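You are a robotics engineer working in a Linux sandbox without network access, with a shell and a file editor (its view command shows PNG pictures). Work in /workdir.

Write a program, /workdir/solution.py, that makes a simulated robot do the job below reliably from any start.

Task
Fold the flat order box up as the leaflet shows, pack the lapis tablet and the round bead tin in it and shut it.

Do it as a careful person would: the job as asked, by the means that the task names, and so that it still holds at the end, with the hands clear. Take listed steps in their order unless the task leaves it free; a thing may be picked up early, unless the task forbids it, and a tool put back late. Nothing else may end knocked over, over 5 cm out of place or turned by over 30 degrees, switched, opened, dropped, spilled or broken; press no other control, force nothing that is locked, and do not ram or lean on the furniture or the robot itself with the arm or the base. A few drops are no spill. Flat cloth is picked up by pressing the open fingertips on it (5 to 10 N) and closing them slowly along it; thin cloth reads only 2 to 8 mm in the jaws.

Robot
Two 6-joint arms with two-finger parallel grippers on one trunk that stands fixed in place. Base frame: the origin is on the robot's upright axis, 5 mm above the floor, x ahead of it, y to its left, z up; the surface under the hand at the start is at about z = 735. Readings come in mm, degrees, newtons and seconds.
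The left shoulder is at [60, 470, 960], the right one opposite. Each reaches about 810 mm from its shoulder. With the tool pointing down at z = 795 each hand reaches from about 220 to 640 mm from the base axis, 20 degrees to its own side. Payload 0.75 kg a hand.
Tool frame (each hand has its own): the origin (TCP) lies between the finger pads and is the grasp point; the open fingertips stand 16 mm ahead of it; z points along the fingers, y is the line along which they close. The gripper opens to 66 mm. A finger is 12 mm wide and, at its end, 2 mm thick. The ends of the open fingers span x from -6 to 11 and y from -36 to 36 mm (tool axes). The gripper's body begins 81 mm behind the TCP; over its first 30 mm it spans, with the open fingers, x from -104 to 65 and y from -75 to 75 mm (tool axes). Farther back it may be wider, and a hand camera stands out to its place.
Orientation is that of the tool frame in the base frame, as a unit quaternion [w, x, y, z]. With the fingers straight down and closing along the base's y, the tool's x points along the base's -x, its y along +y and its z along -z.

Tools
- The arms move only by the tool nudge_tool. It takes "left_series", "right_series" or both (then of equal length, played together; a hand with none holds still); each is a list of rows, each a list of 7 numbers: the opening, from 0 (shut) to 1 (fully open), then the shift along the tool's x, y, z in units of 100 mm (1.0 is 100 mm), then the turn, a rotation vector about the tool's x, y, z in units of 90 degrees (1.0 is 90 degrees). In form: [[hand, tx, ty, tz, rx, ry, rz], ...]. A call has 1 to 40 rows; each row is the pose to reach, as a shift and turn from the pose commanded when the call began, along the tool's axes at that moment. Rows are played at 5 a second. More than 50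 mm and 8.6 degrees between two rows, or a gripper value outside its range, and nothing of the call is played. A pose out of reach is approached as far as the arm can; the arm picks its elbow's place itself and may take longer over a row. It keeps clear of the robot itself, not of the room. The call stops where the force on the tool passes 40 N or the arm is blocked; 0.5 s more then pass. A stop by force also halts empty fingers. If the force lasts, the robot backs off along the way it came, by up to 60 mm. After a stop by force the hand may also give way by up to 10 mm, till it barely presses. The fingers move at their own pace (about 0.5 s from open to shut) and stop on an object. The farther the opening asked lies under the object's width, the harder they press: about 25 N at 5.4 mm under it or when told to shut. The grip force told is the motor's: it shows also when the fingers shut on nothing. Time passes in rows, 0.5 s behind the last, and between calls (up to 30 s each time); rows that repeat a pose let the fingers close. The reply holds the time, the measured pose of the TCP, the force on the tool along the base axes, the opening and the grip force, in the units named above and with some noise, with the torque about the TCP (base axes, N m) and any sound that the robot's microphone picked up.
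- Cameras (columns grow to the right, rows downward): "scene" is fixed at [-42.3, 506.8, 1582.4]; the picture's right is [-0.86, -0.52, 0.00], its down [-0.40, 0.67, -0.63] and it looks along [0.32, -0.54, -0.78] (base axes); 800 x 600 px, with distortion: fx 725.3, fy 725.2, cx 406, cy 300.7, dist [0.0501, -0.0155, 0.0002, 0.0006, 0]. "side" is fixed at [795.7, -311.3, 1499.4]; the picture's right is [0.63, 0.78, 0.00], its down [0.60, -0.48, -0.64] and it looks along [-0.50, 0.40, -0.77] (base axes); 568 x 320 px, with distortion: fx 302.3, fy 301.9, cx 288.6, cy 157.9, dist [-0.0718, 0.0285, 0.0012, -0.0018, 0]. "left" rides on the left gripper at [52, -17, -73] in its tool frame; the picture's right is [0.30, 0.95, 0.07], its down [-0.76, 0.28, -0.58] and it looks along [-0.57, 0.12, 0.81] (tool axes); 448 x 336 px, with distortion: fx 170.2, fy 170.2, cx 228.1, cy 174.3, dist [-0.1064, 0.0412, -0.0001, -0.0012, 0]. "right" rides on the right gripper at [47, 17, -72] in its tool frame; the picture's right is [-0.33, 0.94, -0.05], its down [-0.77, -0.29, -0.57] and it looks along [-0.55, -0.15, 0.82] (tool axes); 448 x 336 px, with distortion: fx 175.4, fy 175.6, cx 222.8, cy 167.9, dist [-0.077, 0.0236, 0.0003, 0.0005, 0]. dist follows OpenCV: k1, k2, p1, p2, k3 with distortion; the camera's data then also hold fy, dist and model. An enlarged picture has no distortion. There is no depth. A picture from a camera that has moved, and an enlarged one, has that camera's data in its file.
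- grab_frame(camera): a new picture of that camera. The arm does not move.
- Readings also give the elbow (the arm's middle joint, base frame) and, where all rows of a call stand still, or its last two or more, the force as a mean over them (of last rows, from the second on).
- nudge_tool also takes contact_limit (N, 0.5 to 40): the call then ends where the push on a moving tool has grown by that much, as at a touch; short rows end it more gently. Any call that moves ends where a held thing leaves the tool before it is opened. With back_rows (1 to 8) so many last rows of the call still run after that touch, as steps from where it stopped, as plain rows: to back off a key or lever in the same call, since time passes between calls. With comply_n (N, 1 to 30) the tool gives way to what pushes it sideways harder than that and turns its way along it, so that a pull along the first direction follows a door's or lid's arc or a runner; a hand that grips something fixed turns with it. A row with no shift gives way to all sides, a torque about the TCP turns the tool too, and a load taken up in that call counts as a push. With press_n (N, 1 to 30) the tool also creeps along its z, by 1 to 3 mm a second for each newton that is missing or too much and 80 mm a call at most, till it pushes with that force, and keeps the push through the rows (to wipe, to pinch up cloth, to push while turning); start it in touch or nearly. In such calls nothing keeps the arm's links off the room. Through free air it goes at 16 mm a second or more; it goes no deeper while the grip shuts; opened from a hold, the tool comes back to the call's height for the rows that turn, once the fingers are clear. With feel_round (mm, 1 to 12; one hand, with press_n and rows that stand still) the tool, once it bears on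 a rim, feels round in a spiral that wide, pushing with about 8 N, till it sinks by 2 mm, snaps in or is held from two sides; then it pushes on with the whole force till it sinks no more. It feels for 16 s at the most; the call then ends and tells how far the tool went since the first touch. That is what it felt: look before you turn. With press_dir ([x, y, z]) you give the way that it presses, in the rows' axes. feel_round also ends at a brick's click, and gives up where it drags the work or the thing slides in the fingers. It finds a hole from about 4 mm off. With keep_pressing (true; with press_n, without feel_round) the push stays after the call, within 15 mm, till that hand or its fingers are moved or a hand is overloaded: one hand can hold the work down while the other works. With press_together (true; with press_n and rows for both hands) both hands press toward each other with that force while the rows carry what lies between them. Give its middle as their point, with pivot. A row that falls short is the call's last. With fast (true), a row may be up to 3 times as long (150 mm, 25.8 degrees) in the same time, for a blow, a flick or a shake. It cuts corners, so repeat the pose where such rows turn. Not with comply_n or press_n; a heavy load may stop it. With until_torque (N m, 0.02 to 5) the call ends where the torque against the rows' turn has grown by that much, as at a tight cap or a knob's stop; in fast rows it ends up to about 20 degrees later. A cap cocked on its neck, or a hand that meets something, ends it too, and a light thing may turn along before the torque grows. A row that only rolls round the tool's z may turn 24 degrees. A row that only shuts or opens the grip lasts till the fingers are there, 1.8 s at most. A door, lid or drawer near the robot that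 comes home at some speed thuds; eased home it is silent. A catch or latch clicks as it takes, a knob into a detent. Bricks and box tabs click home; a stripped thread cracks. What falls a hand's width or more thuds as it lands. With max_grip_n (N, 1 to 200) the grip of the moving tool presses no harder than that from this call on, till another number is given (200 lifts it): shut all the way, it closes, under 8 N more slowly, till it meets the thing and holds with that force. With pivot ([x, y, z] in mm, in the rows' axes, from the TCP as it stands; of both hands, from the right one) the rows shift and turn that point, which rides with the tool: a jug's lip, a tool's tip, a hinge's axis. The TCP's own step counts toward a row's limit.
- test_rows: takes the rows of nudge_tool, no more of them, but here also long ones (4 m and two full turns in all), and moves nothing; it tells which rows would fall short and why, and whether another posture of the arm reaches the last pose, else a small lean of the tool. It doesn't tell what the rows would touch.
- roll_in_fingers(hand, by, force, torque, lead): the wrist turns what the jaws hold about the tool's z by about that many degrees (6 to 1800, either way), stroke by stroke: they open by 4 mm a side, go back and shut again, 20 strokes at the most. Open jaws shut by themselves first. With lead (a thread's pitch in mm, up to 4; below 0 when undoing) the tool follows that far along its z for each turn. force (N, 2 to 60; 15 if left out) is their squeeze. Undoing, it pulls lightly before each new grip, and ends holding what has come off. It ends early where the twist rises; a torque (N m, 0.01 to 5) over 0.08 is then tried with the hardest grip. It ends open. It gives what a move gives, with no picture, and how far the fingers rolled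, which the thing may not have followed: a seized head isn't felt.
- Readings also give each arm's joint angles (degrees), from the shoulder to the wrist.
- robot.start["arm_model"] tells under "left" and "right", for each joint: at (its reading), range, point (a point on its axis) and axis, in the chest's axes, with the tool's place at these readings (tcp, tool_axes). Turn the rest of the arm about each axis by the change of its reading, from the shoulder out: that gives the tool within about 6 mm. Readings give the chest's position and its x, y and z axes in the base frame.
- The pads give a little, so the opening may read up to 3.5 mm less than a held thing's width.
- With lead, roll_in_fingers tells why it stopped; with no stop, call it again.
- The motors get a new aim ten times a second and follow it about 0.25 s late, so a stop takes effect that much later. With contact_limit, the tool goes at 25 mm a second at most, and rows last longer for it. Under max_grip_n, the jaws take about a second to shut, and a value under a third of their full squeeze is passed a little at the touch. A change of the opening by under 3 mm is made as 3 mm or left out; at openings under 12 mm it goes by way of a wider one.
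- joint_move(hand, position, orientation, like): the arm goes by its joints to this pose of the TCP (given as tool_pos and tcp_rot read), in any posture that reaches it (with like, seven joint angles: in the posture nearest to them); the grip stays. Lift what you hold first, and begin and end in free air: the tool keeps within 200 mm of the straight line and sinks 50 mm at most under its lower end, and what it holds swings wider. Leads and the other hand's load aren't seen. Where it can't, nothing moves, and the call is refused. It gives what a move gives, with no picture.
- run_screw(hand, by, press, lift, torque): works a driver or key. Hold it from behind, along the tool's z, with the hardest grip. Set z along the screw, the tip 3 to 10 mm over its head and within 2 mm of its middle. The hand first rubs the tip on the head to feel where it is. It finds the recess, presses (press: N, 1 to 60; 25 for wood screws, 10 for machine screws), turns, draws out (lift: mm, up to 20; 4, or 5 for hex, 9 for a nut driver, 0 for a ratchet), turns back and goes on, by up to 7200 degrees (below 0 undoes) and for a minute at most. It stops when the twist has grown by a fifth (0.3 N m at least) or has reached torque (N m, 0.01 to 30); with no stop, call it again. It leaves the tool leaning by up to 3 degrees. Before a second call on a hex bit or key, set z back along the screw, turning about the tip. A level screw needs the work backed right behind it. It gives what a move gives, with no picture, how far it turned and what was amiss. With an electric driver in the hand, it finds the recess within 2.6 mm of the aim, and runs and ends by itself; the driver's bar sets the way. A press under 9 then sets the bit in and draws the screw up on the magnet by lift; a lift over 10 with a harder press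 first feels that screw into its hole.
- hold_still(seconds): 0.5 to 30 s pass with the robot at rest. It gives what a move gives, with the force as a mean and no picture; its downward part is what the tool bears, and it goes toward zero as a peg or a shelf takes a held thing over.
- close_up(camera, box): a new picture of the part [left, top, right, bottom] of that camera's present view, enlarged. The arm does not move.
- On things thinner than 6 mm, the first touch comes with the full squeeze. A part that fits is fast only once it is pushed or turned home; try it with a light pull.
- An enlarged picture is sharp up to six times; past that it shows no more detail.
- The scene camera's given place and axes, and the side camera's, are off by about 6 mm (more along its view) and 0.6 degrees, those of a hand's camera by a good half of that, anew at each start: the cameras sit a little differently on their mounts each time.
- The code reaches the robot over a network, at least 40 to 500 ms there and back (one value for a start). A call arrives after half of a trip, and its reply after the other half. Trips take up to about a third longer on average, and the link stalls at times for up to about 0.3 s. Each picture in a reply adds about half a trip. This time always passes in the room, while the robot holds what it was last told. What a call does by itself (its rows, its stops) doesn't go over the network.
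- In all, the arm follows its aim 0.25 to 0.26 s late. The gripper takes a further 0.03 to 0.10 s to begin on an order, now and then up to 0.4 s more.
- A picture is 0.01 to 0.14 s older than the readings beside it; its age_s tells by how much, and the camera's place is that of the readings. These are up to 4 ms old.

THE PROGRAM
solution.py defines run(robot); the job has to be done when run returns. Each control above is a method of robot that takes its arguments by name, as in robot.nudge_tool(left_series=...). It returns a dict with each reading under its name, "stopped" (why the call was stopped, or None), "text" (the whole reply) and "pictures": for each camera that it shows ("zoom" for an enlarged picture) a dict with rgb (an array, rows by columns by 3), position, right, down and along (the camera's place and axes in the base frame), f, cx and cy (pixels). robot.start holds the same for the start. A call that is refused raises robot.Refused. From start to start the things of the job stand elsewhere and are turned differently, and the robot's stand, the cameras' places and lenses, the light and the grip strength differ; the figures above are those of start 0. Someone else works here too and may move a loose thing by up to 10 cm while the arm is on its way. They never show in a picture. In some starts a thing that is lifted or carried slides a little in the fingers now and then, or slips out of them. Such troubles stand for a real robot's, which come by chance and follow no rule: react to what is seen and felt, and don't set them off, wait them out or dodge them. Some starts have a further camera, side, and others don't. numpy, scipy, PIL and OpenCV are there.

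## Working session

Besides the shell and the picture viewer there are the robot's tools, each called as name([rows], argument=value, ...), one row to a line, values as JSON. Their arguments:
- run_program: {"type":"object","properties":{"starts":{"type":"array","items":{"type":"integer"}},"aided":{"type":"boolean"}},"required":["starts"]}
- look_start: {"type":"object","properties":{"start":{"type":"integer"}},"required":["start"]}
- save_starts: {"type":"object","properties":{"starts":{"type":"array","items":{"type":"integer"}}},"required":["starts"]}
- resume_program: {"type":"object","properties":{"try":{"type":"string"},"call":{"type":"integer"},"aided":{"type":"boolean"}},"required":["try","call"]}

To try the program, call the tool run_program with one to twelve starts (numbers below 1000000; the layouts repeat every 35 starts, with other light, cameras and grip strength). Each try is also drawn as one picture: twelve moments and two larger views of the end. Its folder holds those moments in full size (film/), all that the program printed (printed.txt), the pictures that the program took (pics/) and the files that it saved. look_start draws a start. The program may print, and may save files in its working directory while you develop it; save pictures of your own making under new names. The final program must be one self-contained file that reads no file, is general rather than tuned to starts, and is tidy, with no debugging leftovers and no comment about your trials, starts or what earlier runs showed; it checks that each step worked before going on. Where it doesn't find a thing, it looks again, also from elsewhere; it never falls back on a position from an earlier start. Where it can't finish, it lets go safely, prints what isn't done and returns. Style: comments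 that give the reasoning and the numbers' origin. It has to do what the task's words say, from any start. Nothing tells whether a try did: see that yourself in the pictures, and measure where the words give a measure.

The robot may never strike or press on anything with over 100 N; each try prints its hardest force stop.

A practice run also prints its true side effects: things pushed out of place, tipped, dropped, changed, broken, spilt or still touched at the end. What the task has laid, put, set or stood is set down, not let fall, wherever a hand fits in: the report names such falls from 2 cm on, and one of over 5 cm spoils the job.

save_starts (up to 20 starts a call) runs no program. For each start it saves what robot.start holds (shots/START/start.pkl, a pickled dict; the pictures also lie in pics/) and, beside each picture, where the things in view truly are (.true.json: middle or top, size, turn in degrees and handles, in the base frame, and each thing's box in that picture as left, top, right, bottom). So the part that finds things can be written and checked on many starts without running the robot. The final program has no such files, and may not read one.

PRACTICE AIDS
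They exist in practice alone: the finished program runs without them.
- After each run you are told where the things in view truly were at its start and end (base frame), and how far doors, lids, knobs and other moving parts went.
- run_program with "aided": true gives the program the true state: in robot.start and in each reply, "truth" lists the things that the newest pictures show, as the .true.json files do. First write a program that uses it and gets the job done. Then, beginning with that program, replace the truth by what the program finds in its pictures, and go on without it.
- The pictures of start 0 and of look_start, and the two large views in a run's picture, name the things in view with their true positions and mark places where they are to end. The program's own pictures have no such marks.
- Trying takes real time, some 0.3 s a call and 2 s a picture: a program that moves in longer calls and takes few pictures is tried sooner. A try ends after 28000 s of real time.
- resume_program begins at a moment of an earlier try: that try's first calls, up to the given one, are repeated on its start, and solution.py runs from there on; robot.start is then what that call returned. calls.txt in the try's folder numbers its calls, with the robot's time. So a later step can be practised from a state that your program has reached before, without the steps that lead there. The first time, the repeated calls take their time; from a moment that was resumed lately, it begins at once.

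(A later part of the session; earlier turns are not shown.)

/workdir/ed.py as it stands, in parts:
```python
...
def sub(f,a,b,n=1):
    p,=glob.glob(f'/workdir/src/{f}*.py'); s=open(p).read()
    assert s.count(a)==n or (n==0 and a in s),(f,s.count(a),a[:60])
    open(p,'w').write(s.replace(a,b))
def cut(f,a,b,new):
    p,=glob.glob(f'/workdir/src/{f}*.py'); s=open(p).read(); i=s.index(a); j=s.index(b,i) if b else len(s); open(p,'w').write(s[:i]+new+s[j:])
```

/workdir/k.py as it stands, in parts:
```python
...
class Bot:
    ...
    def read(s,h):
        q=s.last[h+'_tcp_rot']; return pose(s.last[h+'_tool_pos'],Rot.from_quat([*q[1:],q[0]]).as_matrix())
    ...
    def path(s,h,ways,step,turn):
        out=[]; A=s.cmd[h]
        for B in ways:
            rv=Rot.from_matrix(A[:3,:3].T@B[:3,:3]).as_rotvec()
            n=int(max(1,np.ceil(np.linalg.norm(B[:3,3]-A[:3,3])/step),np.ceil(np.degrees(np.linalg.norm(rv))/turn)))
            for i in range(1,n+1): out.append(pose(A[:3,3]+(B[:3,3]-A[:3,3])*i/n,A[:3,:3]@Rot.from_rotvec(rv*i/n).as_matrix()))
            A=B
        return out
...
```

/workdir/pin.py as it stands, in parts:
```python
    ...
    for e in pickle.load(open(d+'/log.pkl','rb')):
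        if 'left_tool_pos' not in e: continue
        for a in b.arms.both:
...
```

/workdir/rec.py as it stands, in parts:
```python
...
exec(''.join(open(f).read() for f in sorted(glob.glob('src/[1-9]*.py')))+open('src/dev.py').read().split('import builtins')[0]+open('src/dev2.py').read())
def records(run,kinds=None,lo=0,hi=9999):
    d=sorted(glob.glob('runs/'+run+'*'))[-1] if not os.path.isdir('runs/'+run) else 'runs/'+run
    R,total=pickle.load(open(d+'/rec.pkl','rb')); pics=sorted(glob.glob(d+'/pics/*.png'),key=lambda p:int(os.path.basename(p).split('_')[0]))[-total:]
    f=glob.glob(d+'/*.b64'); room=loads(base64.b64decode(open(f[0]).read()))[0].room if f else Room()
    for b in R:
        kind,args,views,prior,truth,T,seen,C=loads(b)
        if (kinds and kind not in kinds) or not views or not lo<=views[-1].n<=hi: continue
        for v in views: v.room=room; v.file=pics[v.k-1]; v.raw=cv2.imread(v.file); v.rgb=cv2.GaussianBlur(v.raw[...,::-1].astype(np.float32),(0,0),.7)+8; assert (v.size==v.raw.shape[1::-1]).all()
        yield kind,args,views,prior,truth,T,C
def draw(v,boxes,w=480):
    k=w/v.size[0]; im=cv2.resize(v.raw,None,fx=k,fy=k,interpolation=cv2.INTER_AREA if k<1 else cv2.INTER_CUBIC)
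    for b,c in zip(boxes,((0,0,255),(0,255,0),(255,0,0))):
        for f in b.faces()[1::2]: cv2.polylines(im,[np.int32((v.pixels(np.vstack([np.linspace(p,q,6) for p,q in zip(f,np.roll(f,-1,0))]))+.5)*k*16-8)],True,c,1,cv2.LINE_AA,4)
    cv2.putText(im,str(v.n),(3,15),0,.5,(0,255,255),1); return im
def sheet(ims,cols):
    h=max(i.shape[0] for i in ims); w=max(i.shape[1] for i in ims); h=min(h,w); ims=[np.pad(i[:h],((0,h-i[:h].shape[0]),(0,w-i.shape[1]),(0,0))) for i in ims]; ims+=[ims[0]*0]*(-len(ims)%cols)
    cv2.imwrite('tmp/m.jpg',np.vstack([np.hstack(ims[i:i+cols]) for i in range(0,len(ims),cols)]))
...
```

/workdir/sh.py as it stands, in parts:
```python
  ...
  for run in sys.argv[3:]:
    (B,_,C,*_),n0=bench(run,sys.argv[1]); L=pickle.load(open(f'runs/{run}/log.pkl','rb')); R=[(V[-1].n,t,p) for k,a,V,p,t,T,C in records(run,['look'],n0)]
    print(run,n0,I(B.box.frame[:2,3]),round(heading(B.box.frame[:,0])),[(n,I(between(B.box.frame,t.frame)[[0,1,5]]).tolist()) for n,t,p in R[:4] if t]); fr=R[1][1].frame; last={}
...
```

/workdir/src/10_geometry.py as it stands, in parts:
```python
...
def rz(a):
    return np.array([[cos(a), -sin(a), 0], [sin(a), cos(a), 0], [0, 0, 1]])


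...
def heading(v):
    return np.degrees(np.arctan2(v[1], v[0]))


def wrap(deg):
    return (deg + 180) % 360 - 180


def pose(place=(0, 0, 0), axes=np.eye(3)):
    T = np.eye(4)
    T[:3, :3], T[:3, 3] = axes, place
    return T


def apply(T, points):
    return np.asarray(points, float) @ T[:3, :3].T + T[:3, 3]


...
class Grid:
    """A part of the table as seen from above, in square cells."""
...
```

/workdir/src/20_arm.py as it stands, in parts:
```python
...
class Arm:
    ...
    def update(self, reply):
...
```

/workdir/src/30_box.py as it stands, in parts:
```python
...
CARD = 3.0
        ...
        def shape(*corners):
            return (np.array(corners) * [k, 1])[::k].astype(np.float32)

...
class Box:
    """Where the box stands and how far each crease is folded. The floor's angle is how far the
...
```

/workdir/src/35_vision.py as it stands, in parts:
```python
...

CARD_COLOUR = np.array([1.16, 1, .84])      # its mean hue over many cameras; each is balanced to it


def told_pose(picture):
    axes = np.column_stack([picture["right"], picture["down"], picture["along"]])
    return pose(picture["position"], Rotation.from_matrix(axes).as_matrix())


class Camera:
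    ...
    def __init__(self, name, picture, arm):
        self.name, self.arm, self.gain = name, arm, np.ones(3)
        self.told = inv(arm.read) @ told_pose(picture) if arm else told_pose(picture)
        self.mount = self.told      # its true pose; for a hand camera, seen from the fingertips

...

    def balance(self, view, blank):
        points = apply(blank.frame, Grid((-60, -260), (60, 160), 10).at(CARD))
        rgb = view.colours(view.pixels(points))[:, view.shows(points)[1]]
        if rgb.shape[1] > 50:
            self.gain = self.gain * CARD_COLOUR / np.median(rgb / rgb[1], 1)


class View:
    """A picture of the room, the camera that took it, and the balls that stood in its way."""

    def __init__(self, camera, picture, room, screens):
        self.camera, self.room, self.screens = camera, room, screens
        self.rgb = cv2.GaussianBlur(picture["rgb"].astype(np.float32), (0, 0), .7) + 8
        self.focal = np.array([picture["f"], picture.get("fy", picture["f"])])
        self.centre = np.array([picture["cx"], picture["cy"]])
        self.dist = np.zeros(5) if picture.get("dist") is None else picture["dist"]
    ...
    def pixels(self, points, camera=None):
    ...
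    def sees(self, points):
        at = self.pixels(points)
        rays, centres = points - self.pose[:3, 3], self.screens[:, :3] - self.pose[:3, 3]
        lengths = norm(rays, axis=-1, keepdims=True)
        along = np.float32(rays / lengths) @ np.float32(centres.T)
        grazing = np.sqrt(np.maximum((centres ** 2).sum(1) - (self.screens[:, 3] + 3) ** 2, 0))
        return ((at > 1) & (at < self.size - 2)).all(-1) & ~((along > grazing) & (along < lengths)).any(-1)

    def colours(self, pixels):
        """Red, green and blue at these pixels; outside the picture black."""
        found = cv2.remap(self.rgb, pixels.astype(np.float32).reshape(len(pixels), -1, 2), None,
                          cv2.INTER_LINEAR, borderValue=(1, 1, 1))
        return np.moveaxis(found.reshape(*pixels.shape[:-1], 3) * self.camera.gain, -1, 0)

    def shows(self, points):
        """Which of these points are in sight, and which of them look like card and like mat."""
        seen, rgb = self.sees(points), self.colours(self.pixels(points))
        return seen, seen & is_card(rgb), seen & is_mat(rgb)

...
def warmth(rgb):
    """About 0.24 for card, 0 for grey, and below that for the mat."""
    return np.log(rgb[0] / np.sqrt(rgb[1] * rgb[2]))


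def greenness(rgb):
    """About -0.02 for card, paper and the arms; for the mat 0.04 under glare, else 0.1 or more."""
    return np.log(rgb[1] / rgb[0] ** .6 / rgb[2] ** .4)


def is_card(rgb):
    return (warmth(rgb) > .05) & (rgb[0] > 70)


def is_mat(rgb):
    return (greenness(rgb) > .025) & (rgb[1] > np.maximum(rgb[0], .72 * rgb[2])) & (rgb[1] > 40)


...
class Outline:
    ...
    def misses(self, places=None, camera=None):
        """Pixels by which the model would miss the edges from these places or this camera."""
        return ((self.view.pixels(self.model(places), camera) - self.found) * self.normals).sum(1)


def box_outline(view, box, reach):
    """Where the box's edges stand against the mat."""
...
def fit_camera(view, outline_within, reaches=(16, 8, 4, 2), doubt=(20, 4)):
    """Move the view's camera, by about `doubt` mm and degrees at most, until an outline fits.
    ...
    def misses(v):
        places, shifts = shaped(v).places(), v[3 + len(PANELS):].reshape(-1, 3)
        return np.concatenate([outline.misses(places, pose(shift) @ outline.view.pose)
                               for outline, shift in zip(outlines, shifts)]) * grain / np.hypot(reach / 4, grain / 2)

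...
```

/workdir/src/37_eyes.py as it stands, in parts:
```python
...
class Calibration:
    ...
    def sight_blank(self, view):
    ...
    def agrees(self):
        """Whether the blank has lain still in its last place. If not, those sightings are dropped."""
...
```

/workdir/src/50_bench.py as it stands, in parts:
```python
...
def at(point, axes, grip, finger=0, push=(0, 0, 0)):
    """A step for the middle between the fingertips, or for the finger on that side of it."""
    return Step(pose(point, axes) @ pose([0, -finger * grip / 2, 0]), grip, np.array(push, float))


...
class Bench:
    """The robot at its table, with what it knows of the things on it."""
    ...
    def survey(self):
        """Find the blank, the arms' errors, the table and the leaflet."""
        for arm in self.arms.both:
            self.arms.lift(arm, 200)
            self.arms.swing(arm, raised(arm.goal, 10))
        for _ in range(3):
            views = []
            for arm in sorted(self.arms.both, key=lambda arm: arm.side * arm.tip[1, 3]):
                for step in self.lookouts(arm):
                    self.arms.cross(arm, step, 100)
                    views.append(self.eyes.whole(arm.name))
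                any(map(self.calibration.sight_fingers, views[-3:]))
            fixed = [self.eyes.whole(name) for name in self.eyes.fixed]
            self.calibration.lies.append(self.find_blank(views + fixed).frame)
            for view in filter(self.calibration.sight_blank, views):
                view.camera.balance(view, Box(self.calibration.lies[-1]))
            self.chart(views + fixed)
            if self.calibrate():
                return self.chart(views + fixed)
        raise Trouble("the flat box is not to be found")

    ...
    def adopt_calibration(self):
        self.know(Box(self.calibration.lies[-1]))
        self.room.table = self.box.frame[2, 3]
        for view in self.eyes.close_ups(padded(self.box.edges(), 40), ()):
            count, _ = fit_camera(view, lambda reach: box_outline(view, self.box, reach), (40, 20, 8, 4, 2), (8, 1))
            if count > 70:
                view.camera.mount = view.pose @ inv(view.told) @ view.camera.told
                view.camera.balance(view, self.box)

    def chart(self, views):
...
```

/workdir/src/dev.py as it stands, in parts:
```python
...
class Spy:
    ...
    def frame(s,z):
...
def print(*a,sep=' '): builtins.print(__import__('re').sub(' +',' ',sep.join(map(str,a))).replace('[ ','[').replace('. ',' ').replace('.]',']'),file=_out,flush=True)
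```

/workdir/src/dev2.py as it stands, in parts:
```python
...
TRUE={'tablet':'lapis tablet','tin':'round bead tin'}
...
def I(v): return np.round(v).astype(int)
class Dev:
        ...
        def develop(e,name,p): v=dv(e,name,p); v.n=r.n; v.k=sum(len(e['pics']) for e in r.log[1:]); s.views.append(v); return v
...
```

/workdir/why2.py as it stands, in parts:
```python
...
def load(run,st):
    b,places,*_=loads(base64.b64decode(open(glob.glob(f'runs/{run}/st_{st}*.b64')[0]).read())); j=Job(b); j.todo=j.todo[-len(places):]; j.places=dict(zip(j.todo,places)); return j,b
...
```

```bash
cd /workdir && export OMP_NUM_THREADS=1 OPENBLAS_NUM_THREADS=1 && cat > t13.py <<'E'
from rec import *
import json
def shot(n):
    st=pickle.load(open(f'shots/{n}/start.pkl','rb'))
    class R: start=st
    b=Bench(R); T={t['name']:t for c in('scene','side') for t in json.load(open(f'shots/{n}/pics/000_{c}.true.json'))['things']}
    B=T['flat order box']; box=Box(pose([*B['centre'][:2],B['foot_top_z'][0]],rz(B['yaw']-180)))
    for c,v in b.eyes.first.items(): v.raw=st['pictures'][c]['rgb'][...,::-1].copy(); v.n=n
    return b,box,T
if __name__=='__main__':
  rows=[]
  for n in sorted(map(int,os.listdir('shots'))):
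    b,p,T=shot(n); row=[]
    for c in('scene','side','left','right'):
        v=b.eyes.first[c]
        pts=apply(p.frame, Grid((-50, -250), (50, 150), 10).at(CARD)); s=v.sees(pts); rgb=v.colours(v.pixels(pts))[:,s]
        row.append(np.median(rgb,1)-8 if rgb.shape[1]>40 else np.zeros(3))
    rows.append((n,np.array(row)))
  rows.sort(key=lambda r:-r[1][:,1].max())
  for n,r in rows[:14]+rows[-6:]: print(n,n%35,*[str(I(x)) for x in r])
E
python3 t13.py
```

```text
84 14 [248 247 211] [254 247 213] [251 253 222] [254 254 252]
114 9 [252 225 175] [233 209 169] [220 191 143] [254 234 190]
146 6 [254 218 163] [254 220 162] [255 226 194] [236 214 166]
71 1 [180 180 155] [198 171 147] [240 226 183] [205 200 171]
119 14 [193 178 169] [226 217 183] [206 210 190] [235 218 190]
155 15 [173 158 132] [171 163 146] [252 218 196] [201 170 148]
116 11 [202 181 158] [184 159 134] [233 218 192] [180 175 155]
70 0 [232 209 155] [223 199 161] [254 217 174] [224 172 141]
75 5 [215 198 165] [220 199 169] [240 217 168] [218 185 140]
159 19 [245 189 159] [251 214 180] [227 190 178] [213 184 171]
88 18 [218 197 159] [208 192 172] [222 213 187] [190 180 160]
18 18 [174 175 150] [221 211 182] [218 203 158] [177 169 137]
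108 3 [190 160 137] [200 171 146] [218 210 173] [176 194 164]
121 16 [192 166 133] [174 154 132] [226 210 180] [203 193 164]
111 6 [183 145 117] [181 152 123] [173 155 124] [166 141 119]
78 8 [152 137 104] [124 106  79] [0 0 0] [153 155 120]
142 2 [159 131 109] [167 140 116] [189 155 134] [189 150 133]
5 5 [189 149 120] [165 142 122] [165 145 109] [176 154 125]
105 0 [171 148 116] [161 151 114] [171 150 122] [177 152 116]
17 17 [152 134 117] [150 123 112] [169 147 133] [161 143 125]
```

```bash
cd /workdir && export OMP_NUM_THREADS=1 OPENBLAS_NUM_THREADS=1 && cat > t14.py <<'E'
from t13 import *
rows=[]
for n in sorted(map(int,os.listdir('shots'))):
    b,p,T=shot(n)
    for c in('scene','side','left','right'):
        v=b.eyes.first[c]
        pts=apply(p.frame, Grid((-50, -250), (50, 150), 10).at(CARD)); s=v.sees(pts); rgb=v.colours(v.pixels(pts))[:,s]
        if rgb.shape[1]>80:
            rgb=rgb[:,rgb[0]>=np.median(rgb[0])]; m=np.median(rgb,1); rows.append((warmth(m),greenness(m),n,c,m-8,v))
rows.sort(key=lambda r:r[0]); print(len(rows))
for r in rows[:16]+rows[-3:]: print(round(r[0],2),round(r[1],2),r[2],r[3],I(r[4]))
print('green',[(round(float(r[1]),2),r[2],r[3]) for r in sorted(rows,key=lambda r:r[1])[:5]])
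sheet([draw(r[5],[],300) for r in rows if r[2]!=84][:8],4)
E
python3 t14.py
```

```text
310
-0.01 0.12 108 right [180 198 167]
0.0 0.0 84 right [255 255 253]
0.03 0.05 119 left [209 214 193]
0.06 0.06 84 left [252 254 223]
0.07 0.06 18 scene [178 179 153]
0.07 0.06 71 scene [183 184 158]
0.08 0.06 84 scene [249 248 212]
0.08 0.03 116 right [182 177 158]
0.09 0.05 71 right [209 205 175]
0.09 0.04 72 side [175 170 149]
0.09 0.04 84 side [255 249 215]
0.1 -0.04 16 left [183 167 163]
0.1 0.02 155 side [173 165 147]
0.1 0.02 107 left [193 185 163]
0.1 -0.03 119 scene [195 180 171]
0.11 0.08 148 left [202 202 163]
0.36 -0.04 140 side [233 182 141]
0.4 -0.12 19 side [240 173 146]
0.4 0.0 12 scene [226 179 125]
green [(-0.12, 19, 'side'), (-0.11, 4, 'side'), (-0.1, 86, 'left'), (-0.1, 4, 'left'), (-0.09, 145, 'left')]
```

View /workdir/tmp/m.jpg

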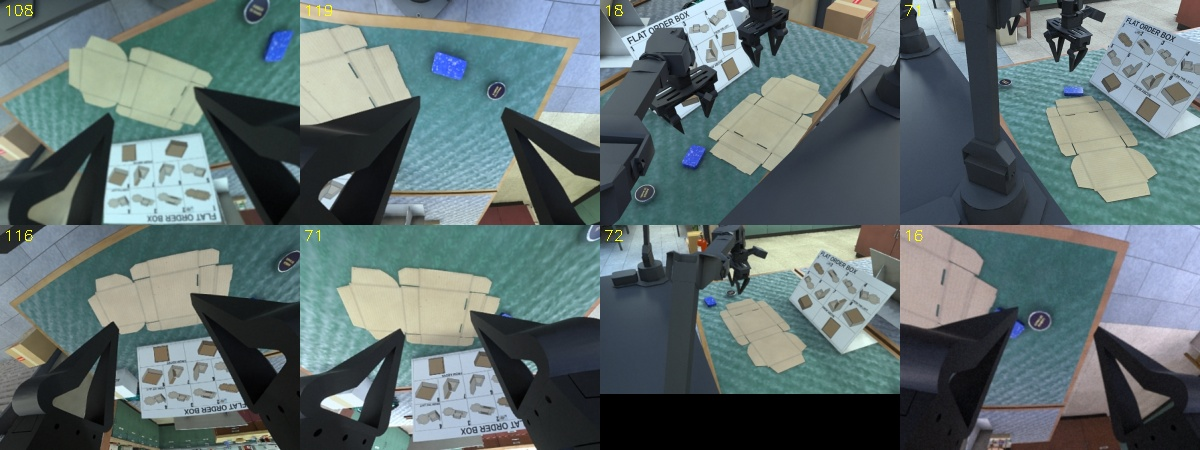

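```bash
cd /workdir && export OMP_NUM_THREADS=1 OPENBLAS_NUM_THREADS=1 && cat ed.py && python3 - <<'E'
from ed import *
sub('35','''CARD_COLOUR = np.array([1.16, 1, .84])      # its mean hue over many cameras; each is balanced to it
''','''CARD_COLOUR = np.array([1.16, 1, .84])      # its hue under white light; each camera is balanced to it
BURNT_OUT = 232                             # brightness from which a picture's hues are clipped
''')
sub('35','''        self.name, self.arm, self.gain = name, arm, np.ones(3)
''','''        self.name, self.arm, self.gain, self.dazzled = name, arm, np.ones(3), True
''')
cut('35','''    def balance(self, view, blank):''','''class View:''','''    def balance(self, views, blank):
        """Take the colours from the blank. Its brighter half is card even if the aim is some cm off.
        Strong light burns the card out; then what is white has to pass for card."""
        points = apply(blank.frame, Grid((-60, -260), (60, 160), 10).at(CARD))
        rgb = np.vstack([view.sample(view.pixels(points))[view.sees(points)] for view in views if view.camera is self])
        if len(rgb) > 50:
            card = np.median(rgb[rgb[:, 0] >= np.median(rgb[:, 0])], 0)
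            gain, self.dazzled = CARD_COLOUR * card[1] / card, card[1] > BURNT_OUT - 10
            if card[1] < BURNT_OUT + 10 and gain.max() < 1.35:
                self.gain = gain


''')
cut('35','''    def colours(self, pixels):''','''    def shows(self''','''    def sample(self, pixels):
        found = cv2.remap(self.rgb, pixels.astype(np.float32).reshape(len(pixels), -1, 2), None,
                          cv2.INTER_LINEAR, borderValue=(1, 1, 1))
        return found.reshape(*pixels.shape[:-1], 3)

    def colours(self, pixels):
        """Red, green and blue at these pixels, balanced; outside the picture black."""
        rgb = self.sample(pixels)
        burnt = self.camera.dazzled & (rgb[..., :2].min(-1, keepdims=True) > BURNT_OUT)
        return np.moveaxis(np.where(burnt, rgb[..., :1] * CARD_COLOUR / CARD_COLOUR[0], rgb * self.camera.gain), -1, 0)

''')
sub('50','''            for view in filter(self.calibration.sight_blank, views):
                view.camera.balance(view, Box(self.calibration.lies[-1]))
''','''            for camera in self.calibration.cameras:
                camera.balance(views, Box(self.calibration.lies[-1]))
            for view in views:
                self.calibration.sight_blank(view)
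''')
sub('50','''            count, _ = fit_camera(view, lambda reach: box_outline(view, self.box, reach), (40, 20, 8, 4, 2), (8, 1))
''','''            view.camera.balance([view], self.box)
            count, _ = fit_camera(view, lambda reach: box_outline(view, self.box, reach), (40, 20, 8, 4, 2), (8, 1))
''')
sub('50','''                view.camera.balance(view, self.box)
''','')
E
grep -n "balance" src/*.py
sed -i 's/^def records/Camera.dazzled=False\ndef records/' rec.py
cat > rp.py <<'E'
# replay the pictures of a run's survey through the present vision code
from rec import *
def replay(run,show=None):
    d=sorted(glob.glob('runs/'+run+'*'))[-1] if not os.path.isdir('runs/'+run) else 'runs/'+run
    log=pickle.load(open(d+'/log.pkl','rb'))
    def full(e): return {**e,'pictures':{c:{**p,'rgb':cv2.imread(f"{d}/pics/{e['n']:03d}_{c}.png")[...,::-1]} for c,p in e['pics'].items()}}
    class R: start=full(log[0])
    b=Bench(R); P=[e for e in log[1:] if e['pics']]; V=[]
    def nxt(name=None):
        e=full(P.pop(0)); r=[x for x in log[:e['n']+1] if 'left_tool_pos' in x][-1]
        for a in b.arms.both: a.update(r)
        (c,p),=e['pictures'].items()
        if c=='zoom': c=min(b.eyes.fixed,key=lambda k:norm(b.eyes.cameras[k].told[:3,3]-p['position']))
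        v=b.eyes.develop(c,p); v.raw=p['rgb'][...,::-1].copy(); v.n=e['n']; V.append(v); return v
    b.eyes.whole=nxt; b.eyes.close_ups=lambda *a:[nxt() for _ in b.eyes.fixed]
    b.arms.lift=b.arms.swing=b.arms.cross=lambda *a:None
    def cal():
        while list(P[0]['pics'])[0] in('left','right'):
            if len(V)>=20: break
            b.calibration.sight_blank(nxt())
        C=b.calibration; print(run,''.join(str(min(9,int(abs(C.misses(x)).max())))+('f' if x.lie is None else '') for x in C.sightings),end=' ')
        while list(P[0]['pics'])[0]!='zoom': P.pop(0)
        return C.agrees()
    b.calibrate=cal; b.survey()
    T={t['name']:t for e in log[:30] for t in e.get('truth') or []}; B=T['flat order box']
    print(I(b.box.frame[:3,3]-[*B['centre'][:2],B['foot_top_z'][0]]),round(wrap(heading(b.box.frame[:,0])-B['yaw']-180),1),*[(I(i.frame[:2,3]-T[TRUE[n]]['centre'][:2]) if i else None) for n,i in b.items.items()],[(c.gain.round(2).tolist()[::2],int(c.dazzled)) for c in b.eyes.cameras.values()])
    return b,V
def masks(v):
    import copy; w=copy.copy(v); g=np.dstack(np.meshgrid(np.arange(v.size[0]),np.arange(v.size[1]))); rgb=v.colours(g); w.raw=np.uint8(np.dstack([0*rgb[0],is_mat(rgb)*160,is_card(rgb)*200])); return w
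if __name__=='__main__':
    for r in sys.argv[1:]: b,V=replay(r)
    V=[V[i] for i in(0,1,2,3,6,7)]; sheet([draw(v,[b.box],220) for v in V]+[draw(masks(v),[],220) for v in V],6)
E
python3 rp.py 072_start35 072_start78 072_start52 072_start84
```

```text
import glob
def sub(f,a,b,n=1):
    p,=glob.glob(f'/workdir/src/{f}*.py'); s=open(p).read()
    assert s.count(a)==n or (n==0 and a in s),(f,s.count(a),a[:60])
    open(p,'w').write(s.replace(a,b))
def cut(f,a,b,new):
    p,=glob.glob(f'/workdir/src/{f}*.py'); s=open(p).read(); i=s.index(a); j=s.index(b,i) if b else len(s); open(p,'w').write(s[:i]+new+s[j:])
src/35_vision.py:3:CARD_COLOUR = np.array([1.16, 1, .84])      # its hue under white light; each camera is balanced to it
src/35_vision.py:26:    def balance(self, views, blank):
src/35_vision.py:80:        """Red, green and blue at these pixels, balanced; outside the picture black."""
src/50_bench.py:171:                camera.balance(views, Box(self.calibration.lies[-1]))
src/50_bench.py:194:            view.camera.balance([view], self.box)[ WARN:0@0.292] global loadsave.cpp:275 findDecoder imread_('runs/072_start35/pics/004_right.png'): can't open/read file: check file path/integrity
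Traceback (most recent call last):
  File "/workdir/rp.py", line 31, in <module>
    for r in sys.argv[1:]: b,V=replay(r)
                               ~~~~~~^^^
  File "/workdir/rp.py", line 24, in replay
    b.calibrate=cal; b.survey()
                     ~~~~~~~~^^
  File "<string>", line 1310, in survey
  File "/workdir/rp.py", line 10, in nxt
    e=full(P.pop(0)); r=[x for x in log[:e['n']+1] if 'left_tool_pos' in x][-1]
  File "/workdir/rp.py", line 6, in full
    def full(e): return {**e,'pictures':{c:{**p,'rgb':cv2.imread(f"{d}/pics/{e['n']:03d}_{c}.png")[...,::-1]} for c,p in e['pics'].items()}}
                                                      ~~~~~~~~~~~~~~~~~~~~~~~~~~~~~~~~~~~~~~~~~~~~^^^^^^^^^^
TypeError: 'NoneType' object is not subscriptable
```

View /workdir/tmp/m.jpg

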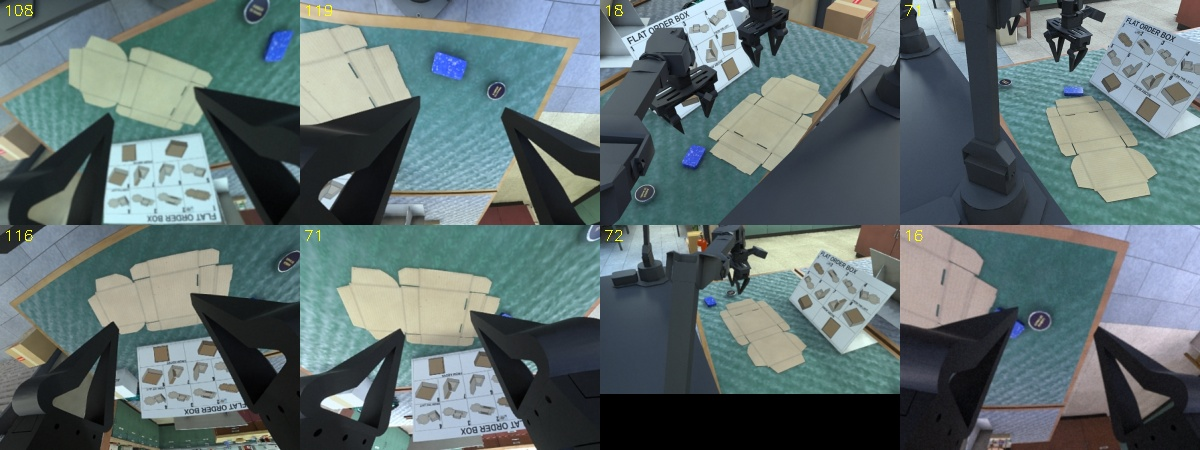

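```bash
cd /workdir && export OMP_NUM_THREADS=1 OPENBLAS_NUM_THREADS=1 && ls runs/072_start35/pics | grep png | head -12 | tr '\n' ' '; python3 - <<'E'
s=open('rp.py').read()
s=s.replace('''    def full(e): return {**e,'pictures':{c:{**p,'rgb':cv2.imread(f"{d}/pics/{e['n']:03d}_{c}.png")''','''    F=sorted(glob.glob(d+'/pics/*.png'),key=lambda p:int(os.path.basename(p).split('_')[0]))[len(log[0]['pics']):]
    for e,f in zip([e for e in log[1:] if e['pics']],F): e['file']=f
    def full(e): return {**e,'pictures':{c:{**p,'rgb':cv2.imread(e.get('file') or f"{d}/pics/000_{c}.png")''')
open('rp.py','w').write(s)
E
python3 rp.py 072_start35 072_start78 072_start52 072_start84
```

```text
000_left.png 000_right.png 000_scene.png 000_side.png 005_right.png 007_right.png 010_right.png 012_left.png 015_left.png 017_left.png 018_scene.png 019_side.png 072_start35 0f0f2231141121311010 [3 2 0] -0.1 [2 4] [2 1] [([1.01, 0.99], 0), ([1.06, 1.07], 0), ([1.06, 1.14], 0), ([1.02, 0.97], 0)]
072_start78 0f0f100010 [-1 -1 -1] 0.2 [ 4 -4] [5 0] [([1.05, 1.11], 0), ([1.18, 1.08], 0), ([1.05, 1.05], 0), ([1.1, 1.1], 0)]
072_start52 0f0f1111125021113 [-2 -7  1] -0.6 [ -2 -10] [-1 -6] [([1.08, 0.96], 0), ([1.07, 0.99], 0), ([1.07, 1.03], 0), ([1.01, 0.99], 0)]
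072_start84 0f0f01312142141213 [-1 -2  1] -0.3 [1 2] None [([1.08, 1.0], 1), ([1.0, 1.0], 1), ([1.0, 1.0], 1), ([1.0, 1.0], 1)]
```

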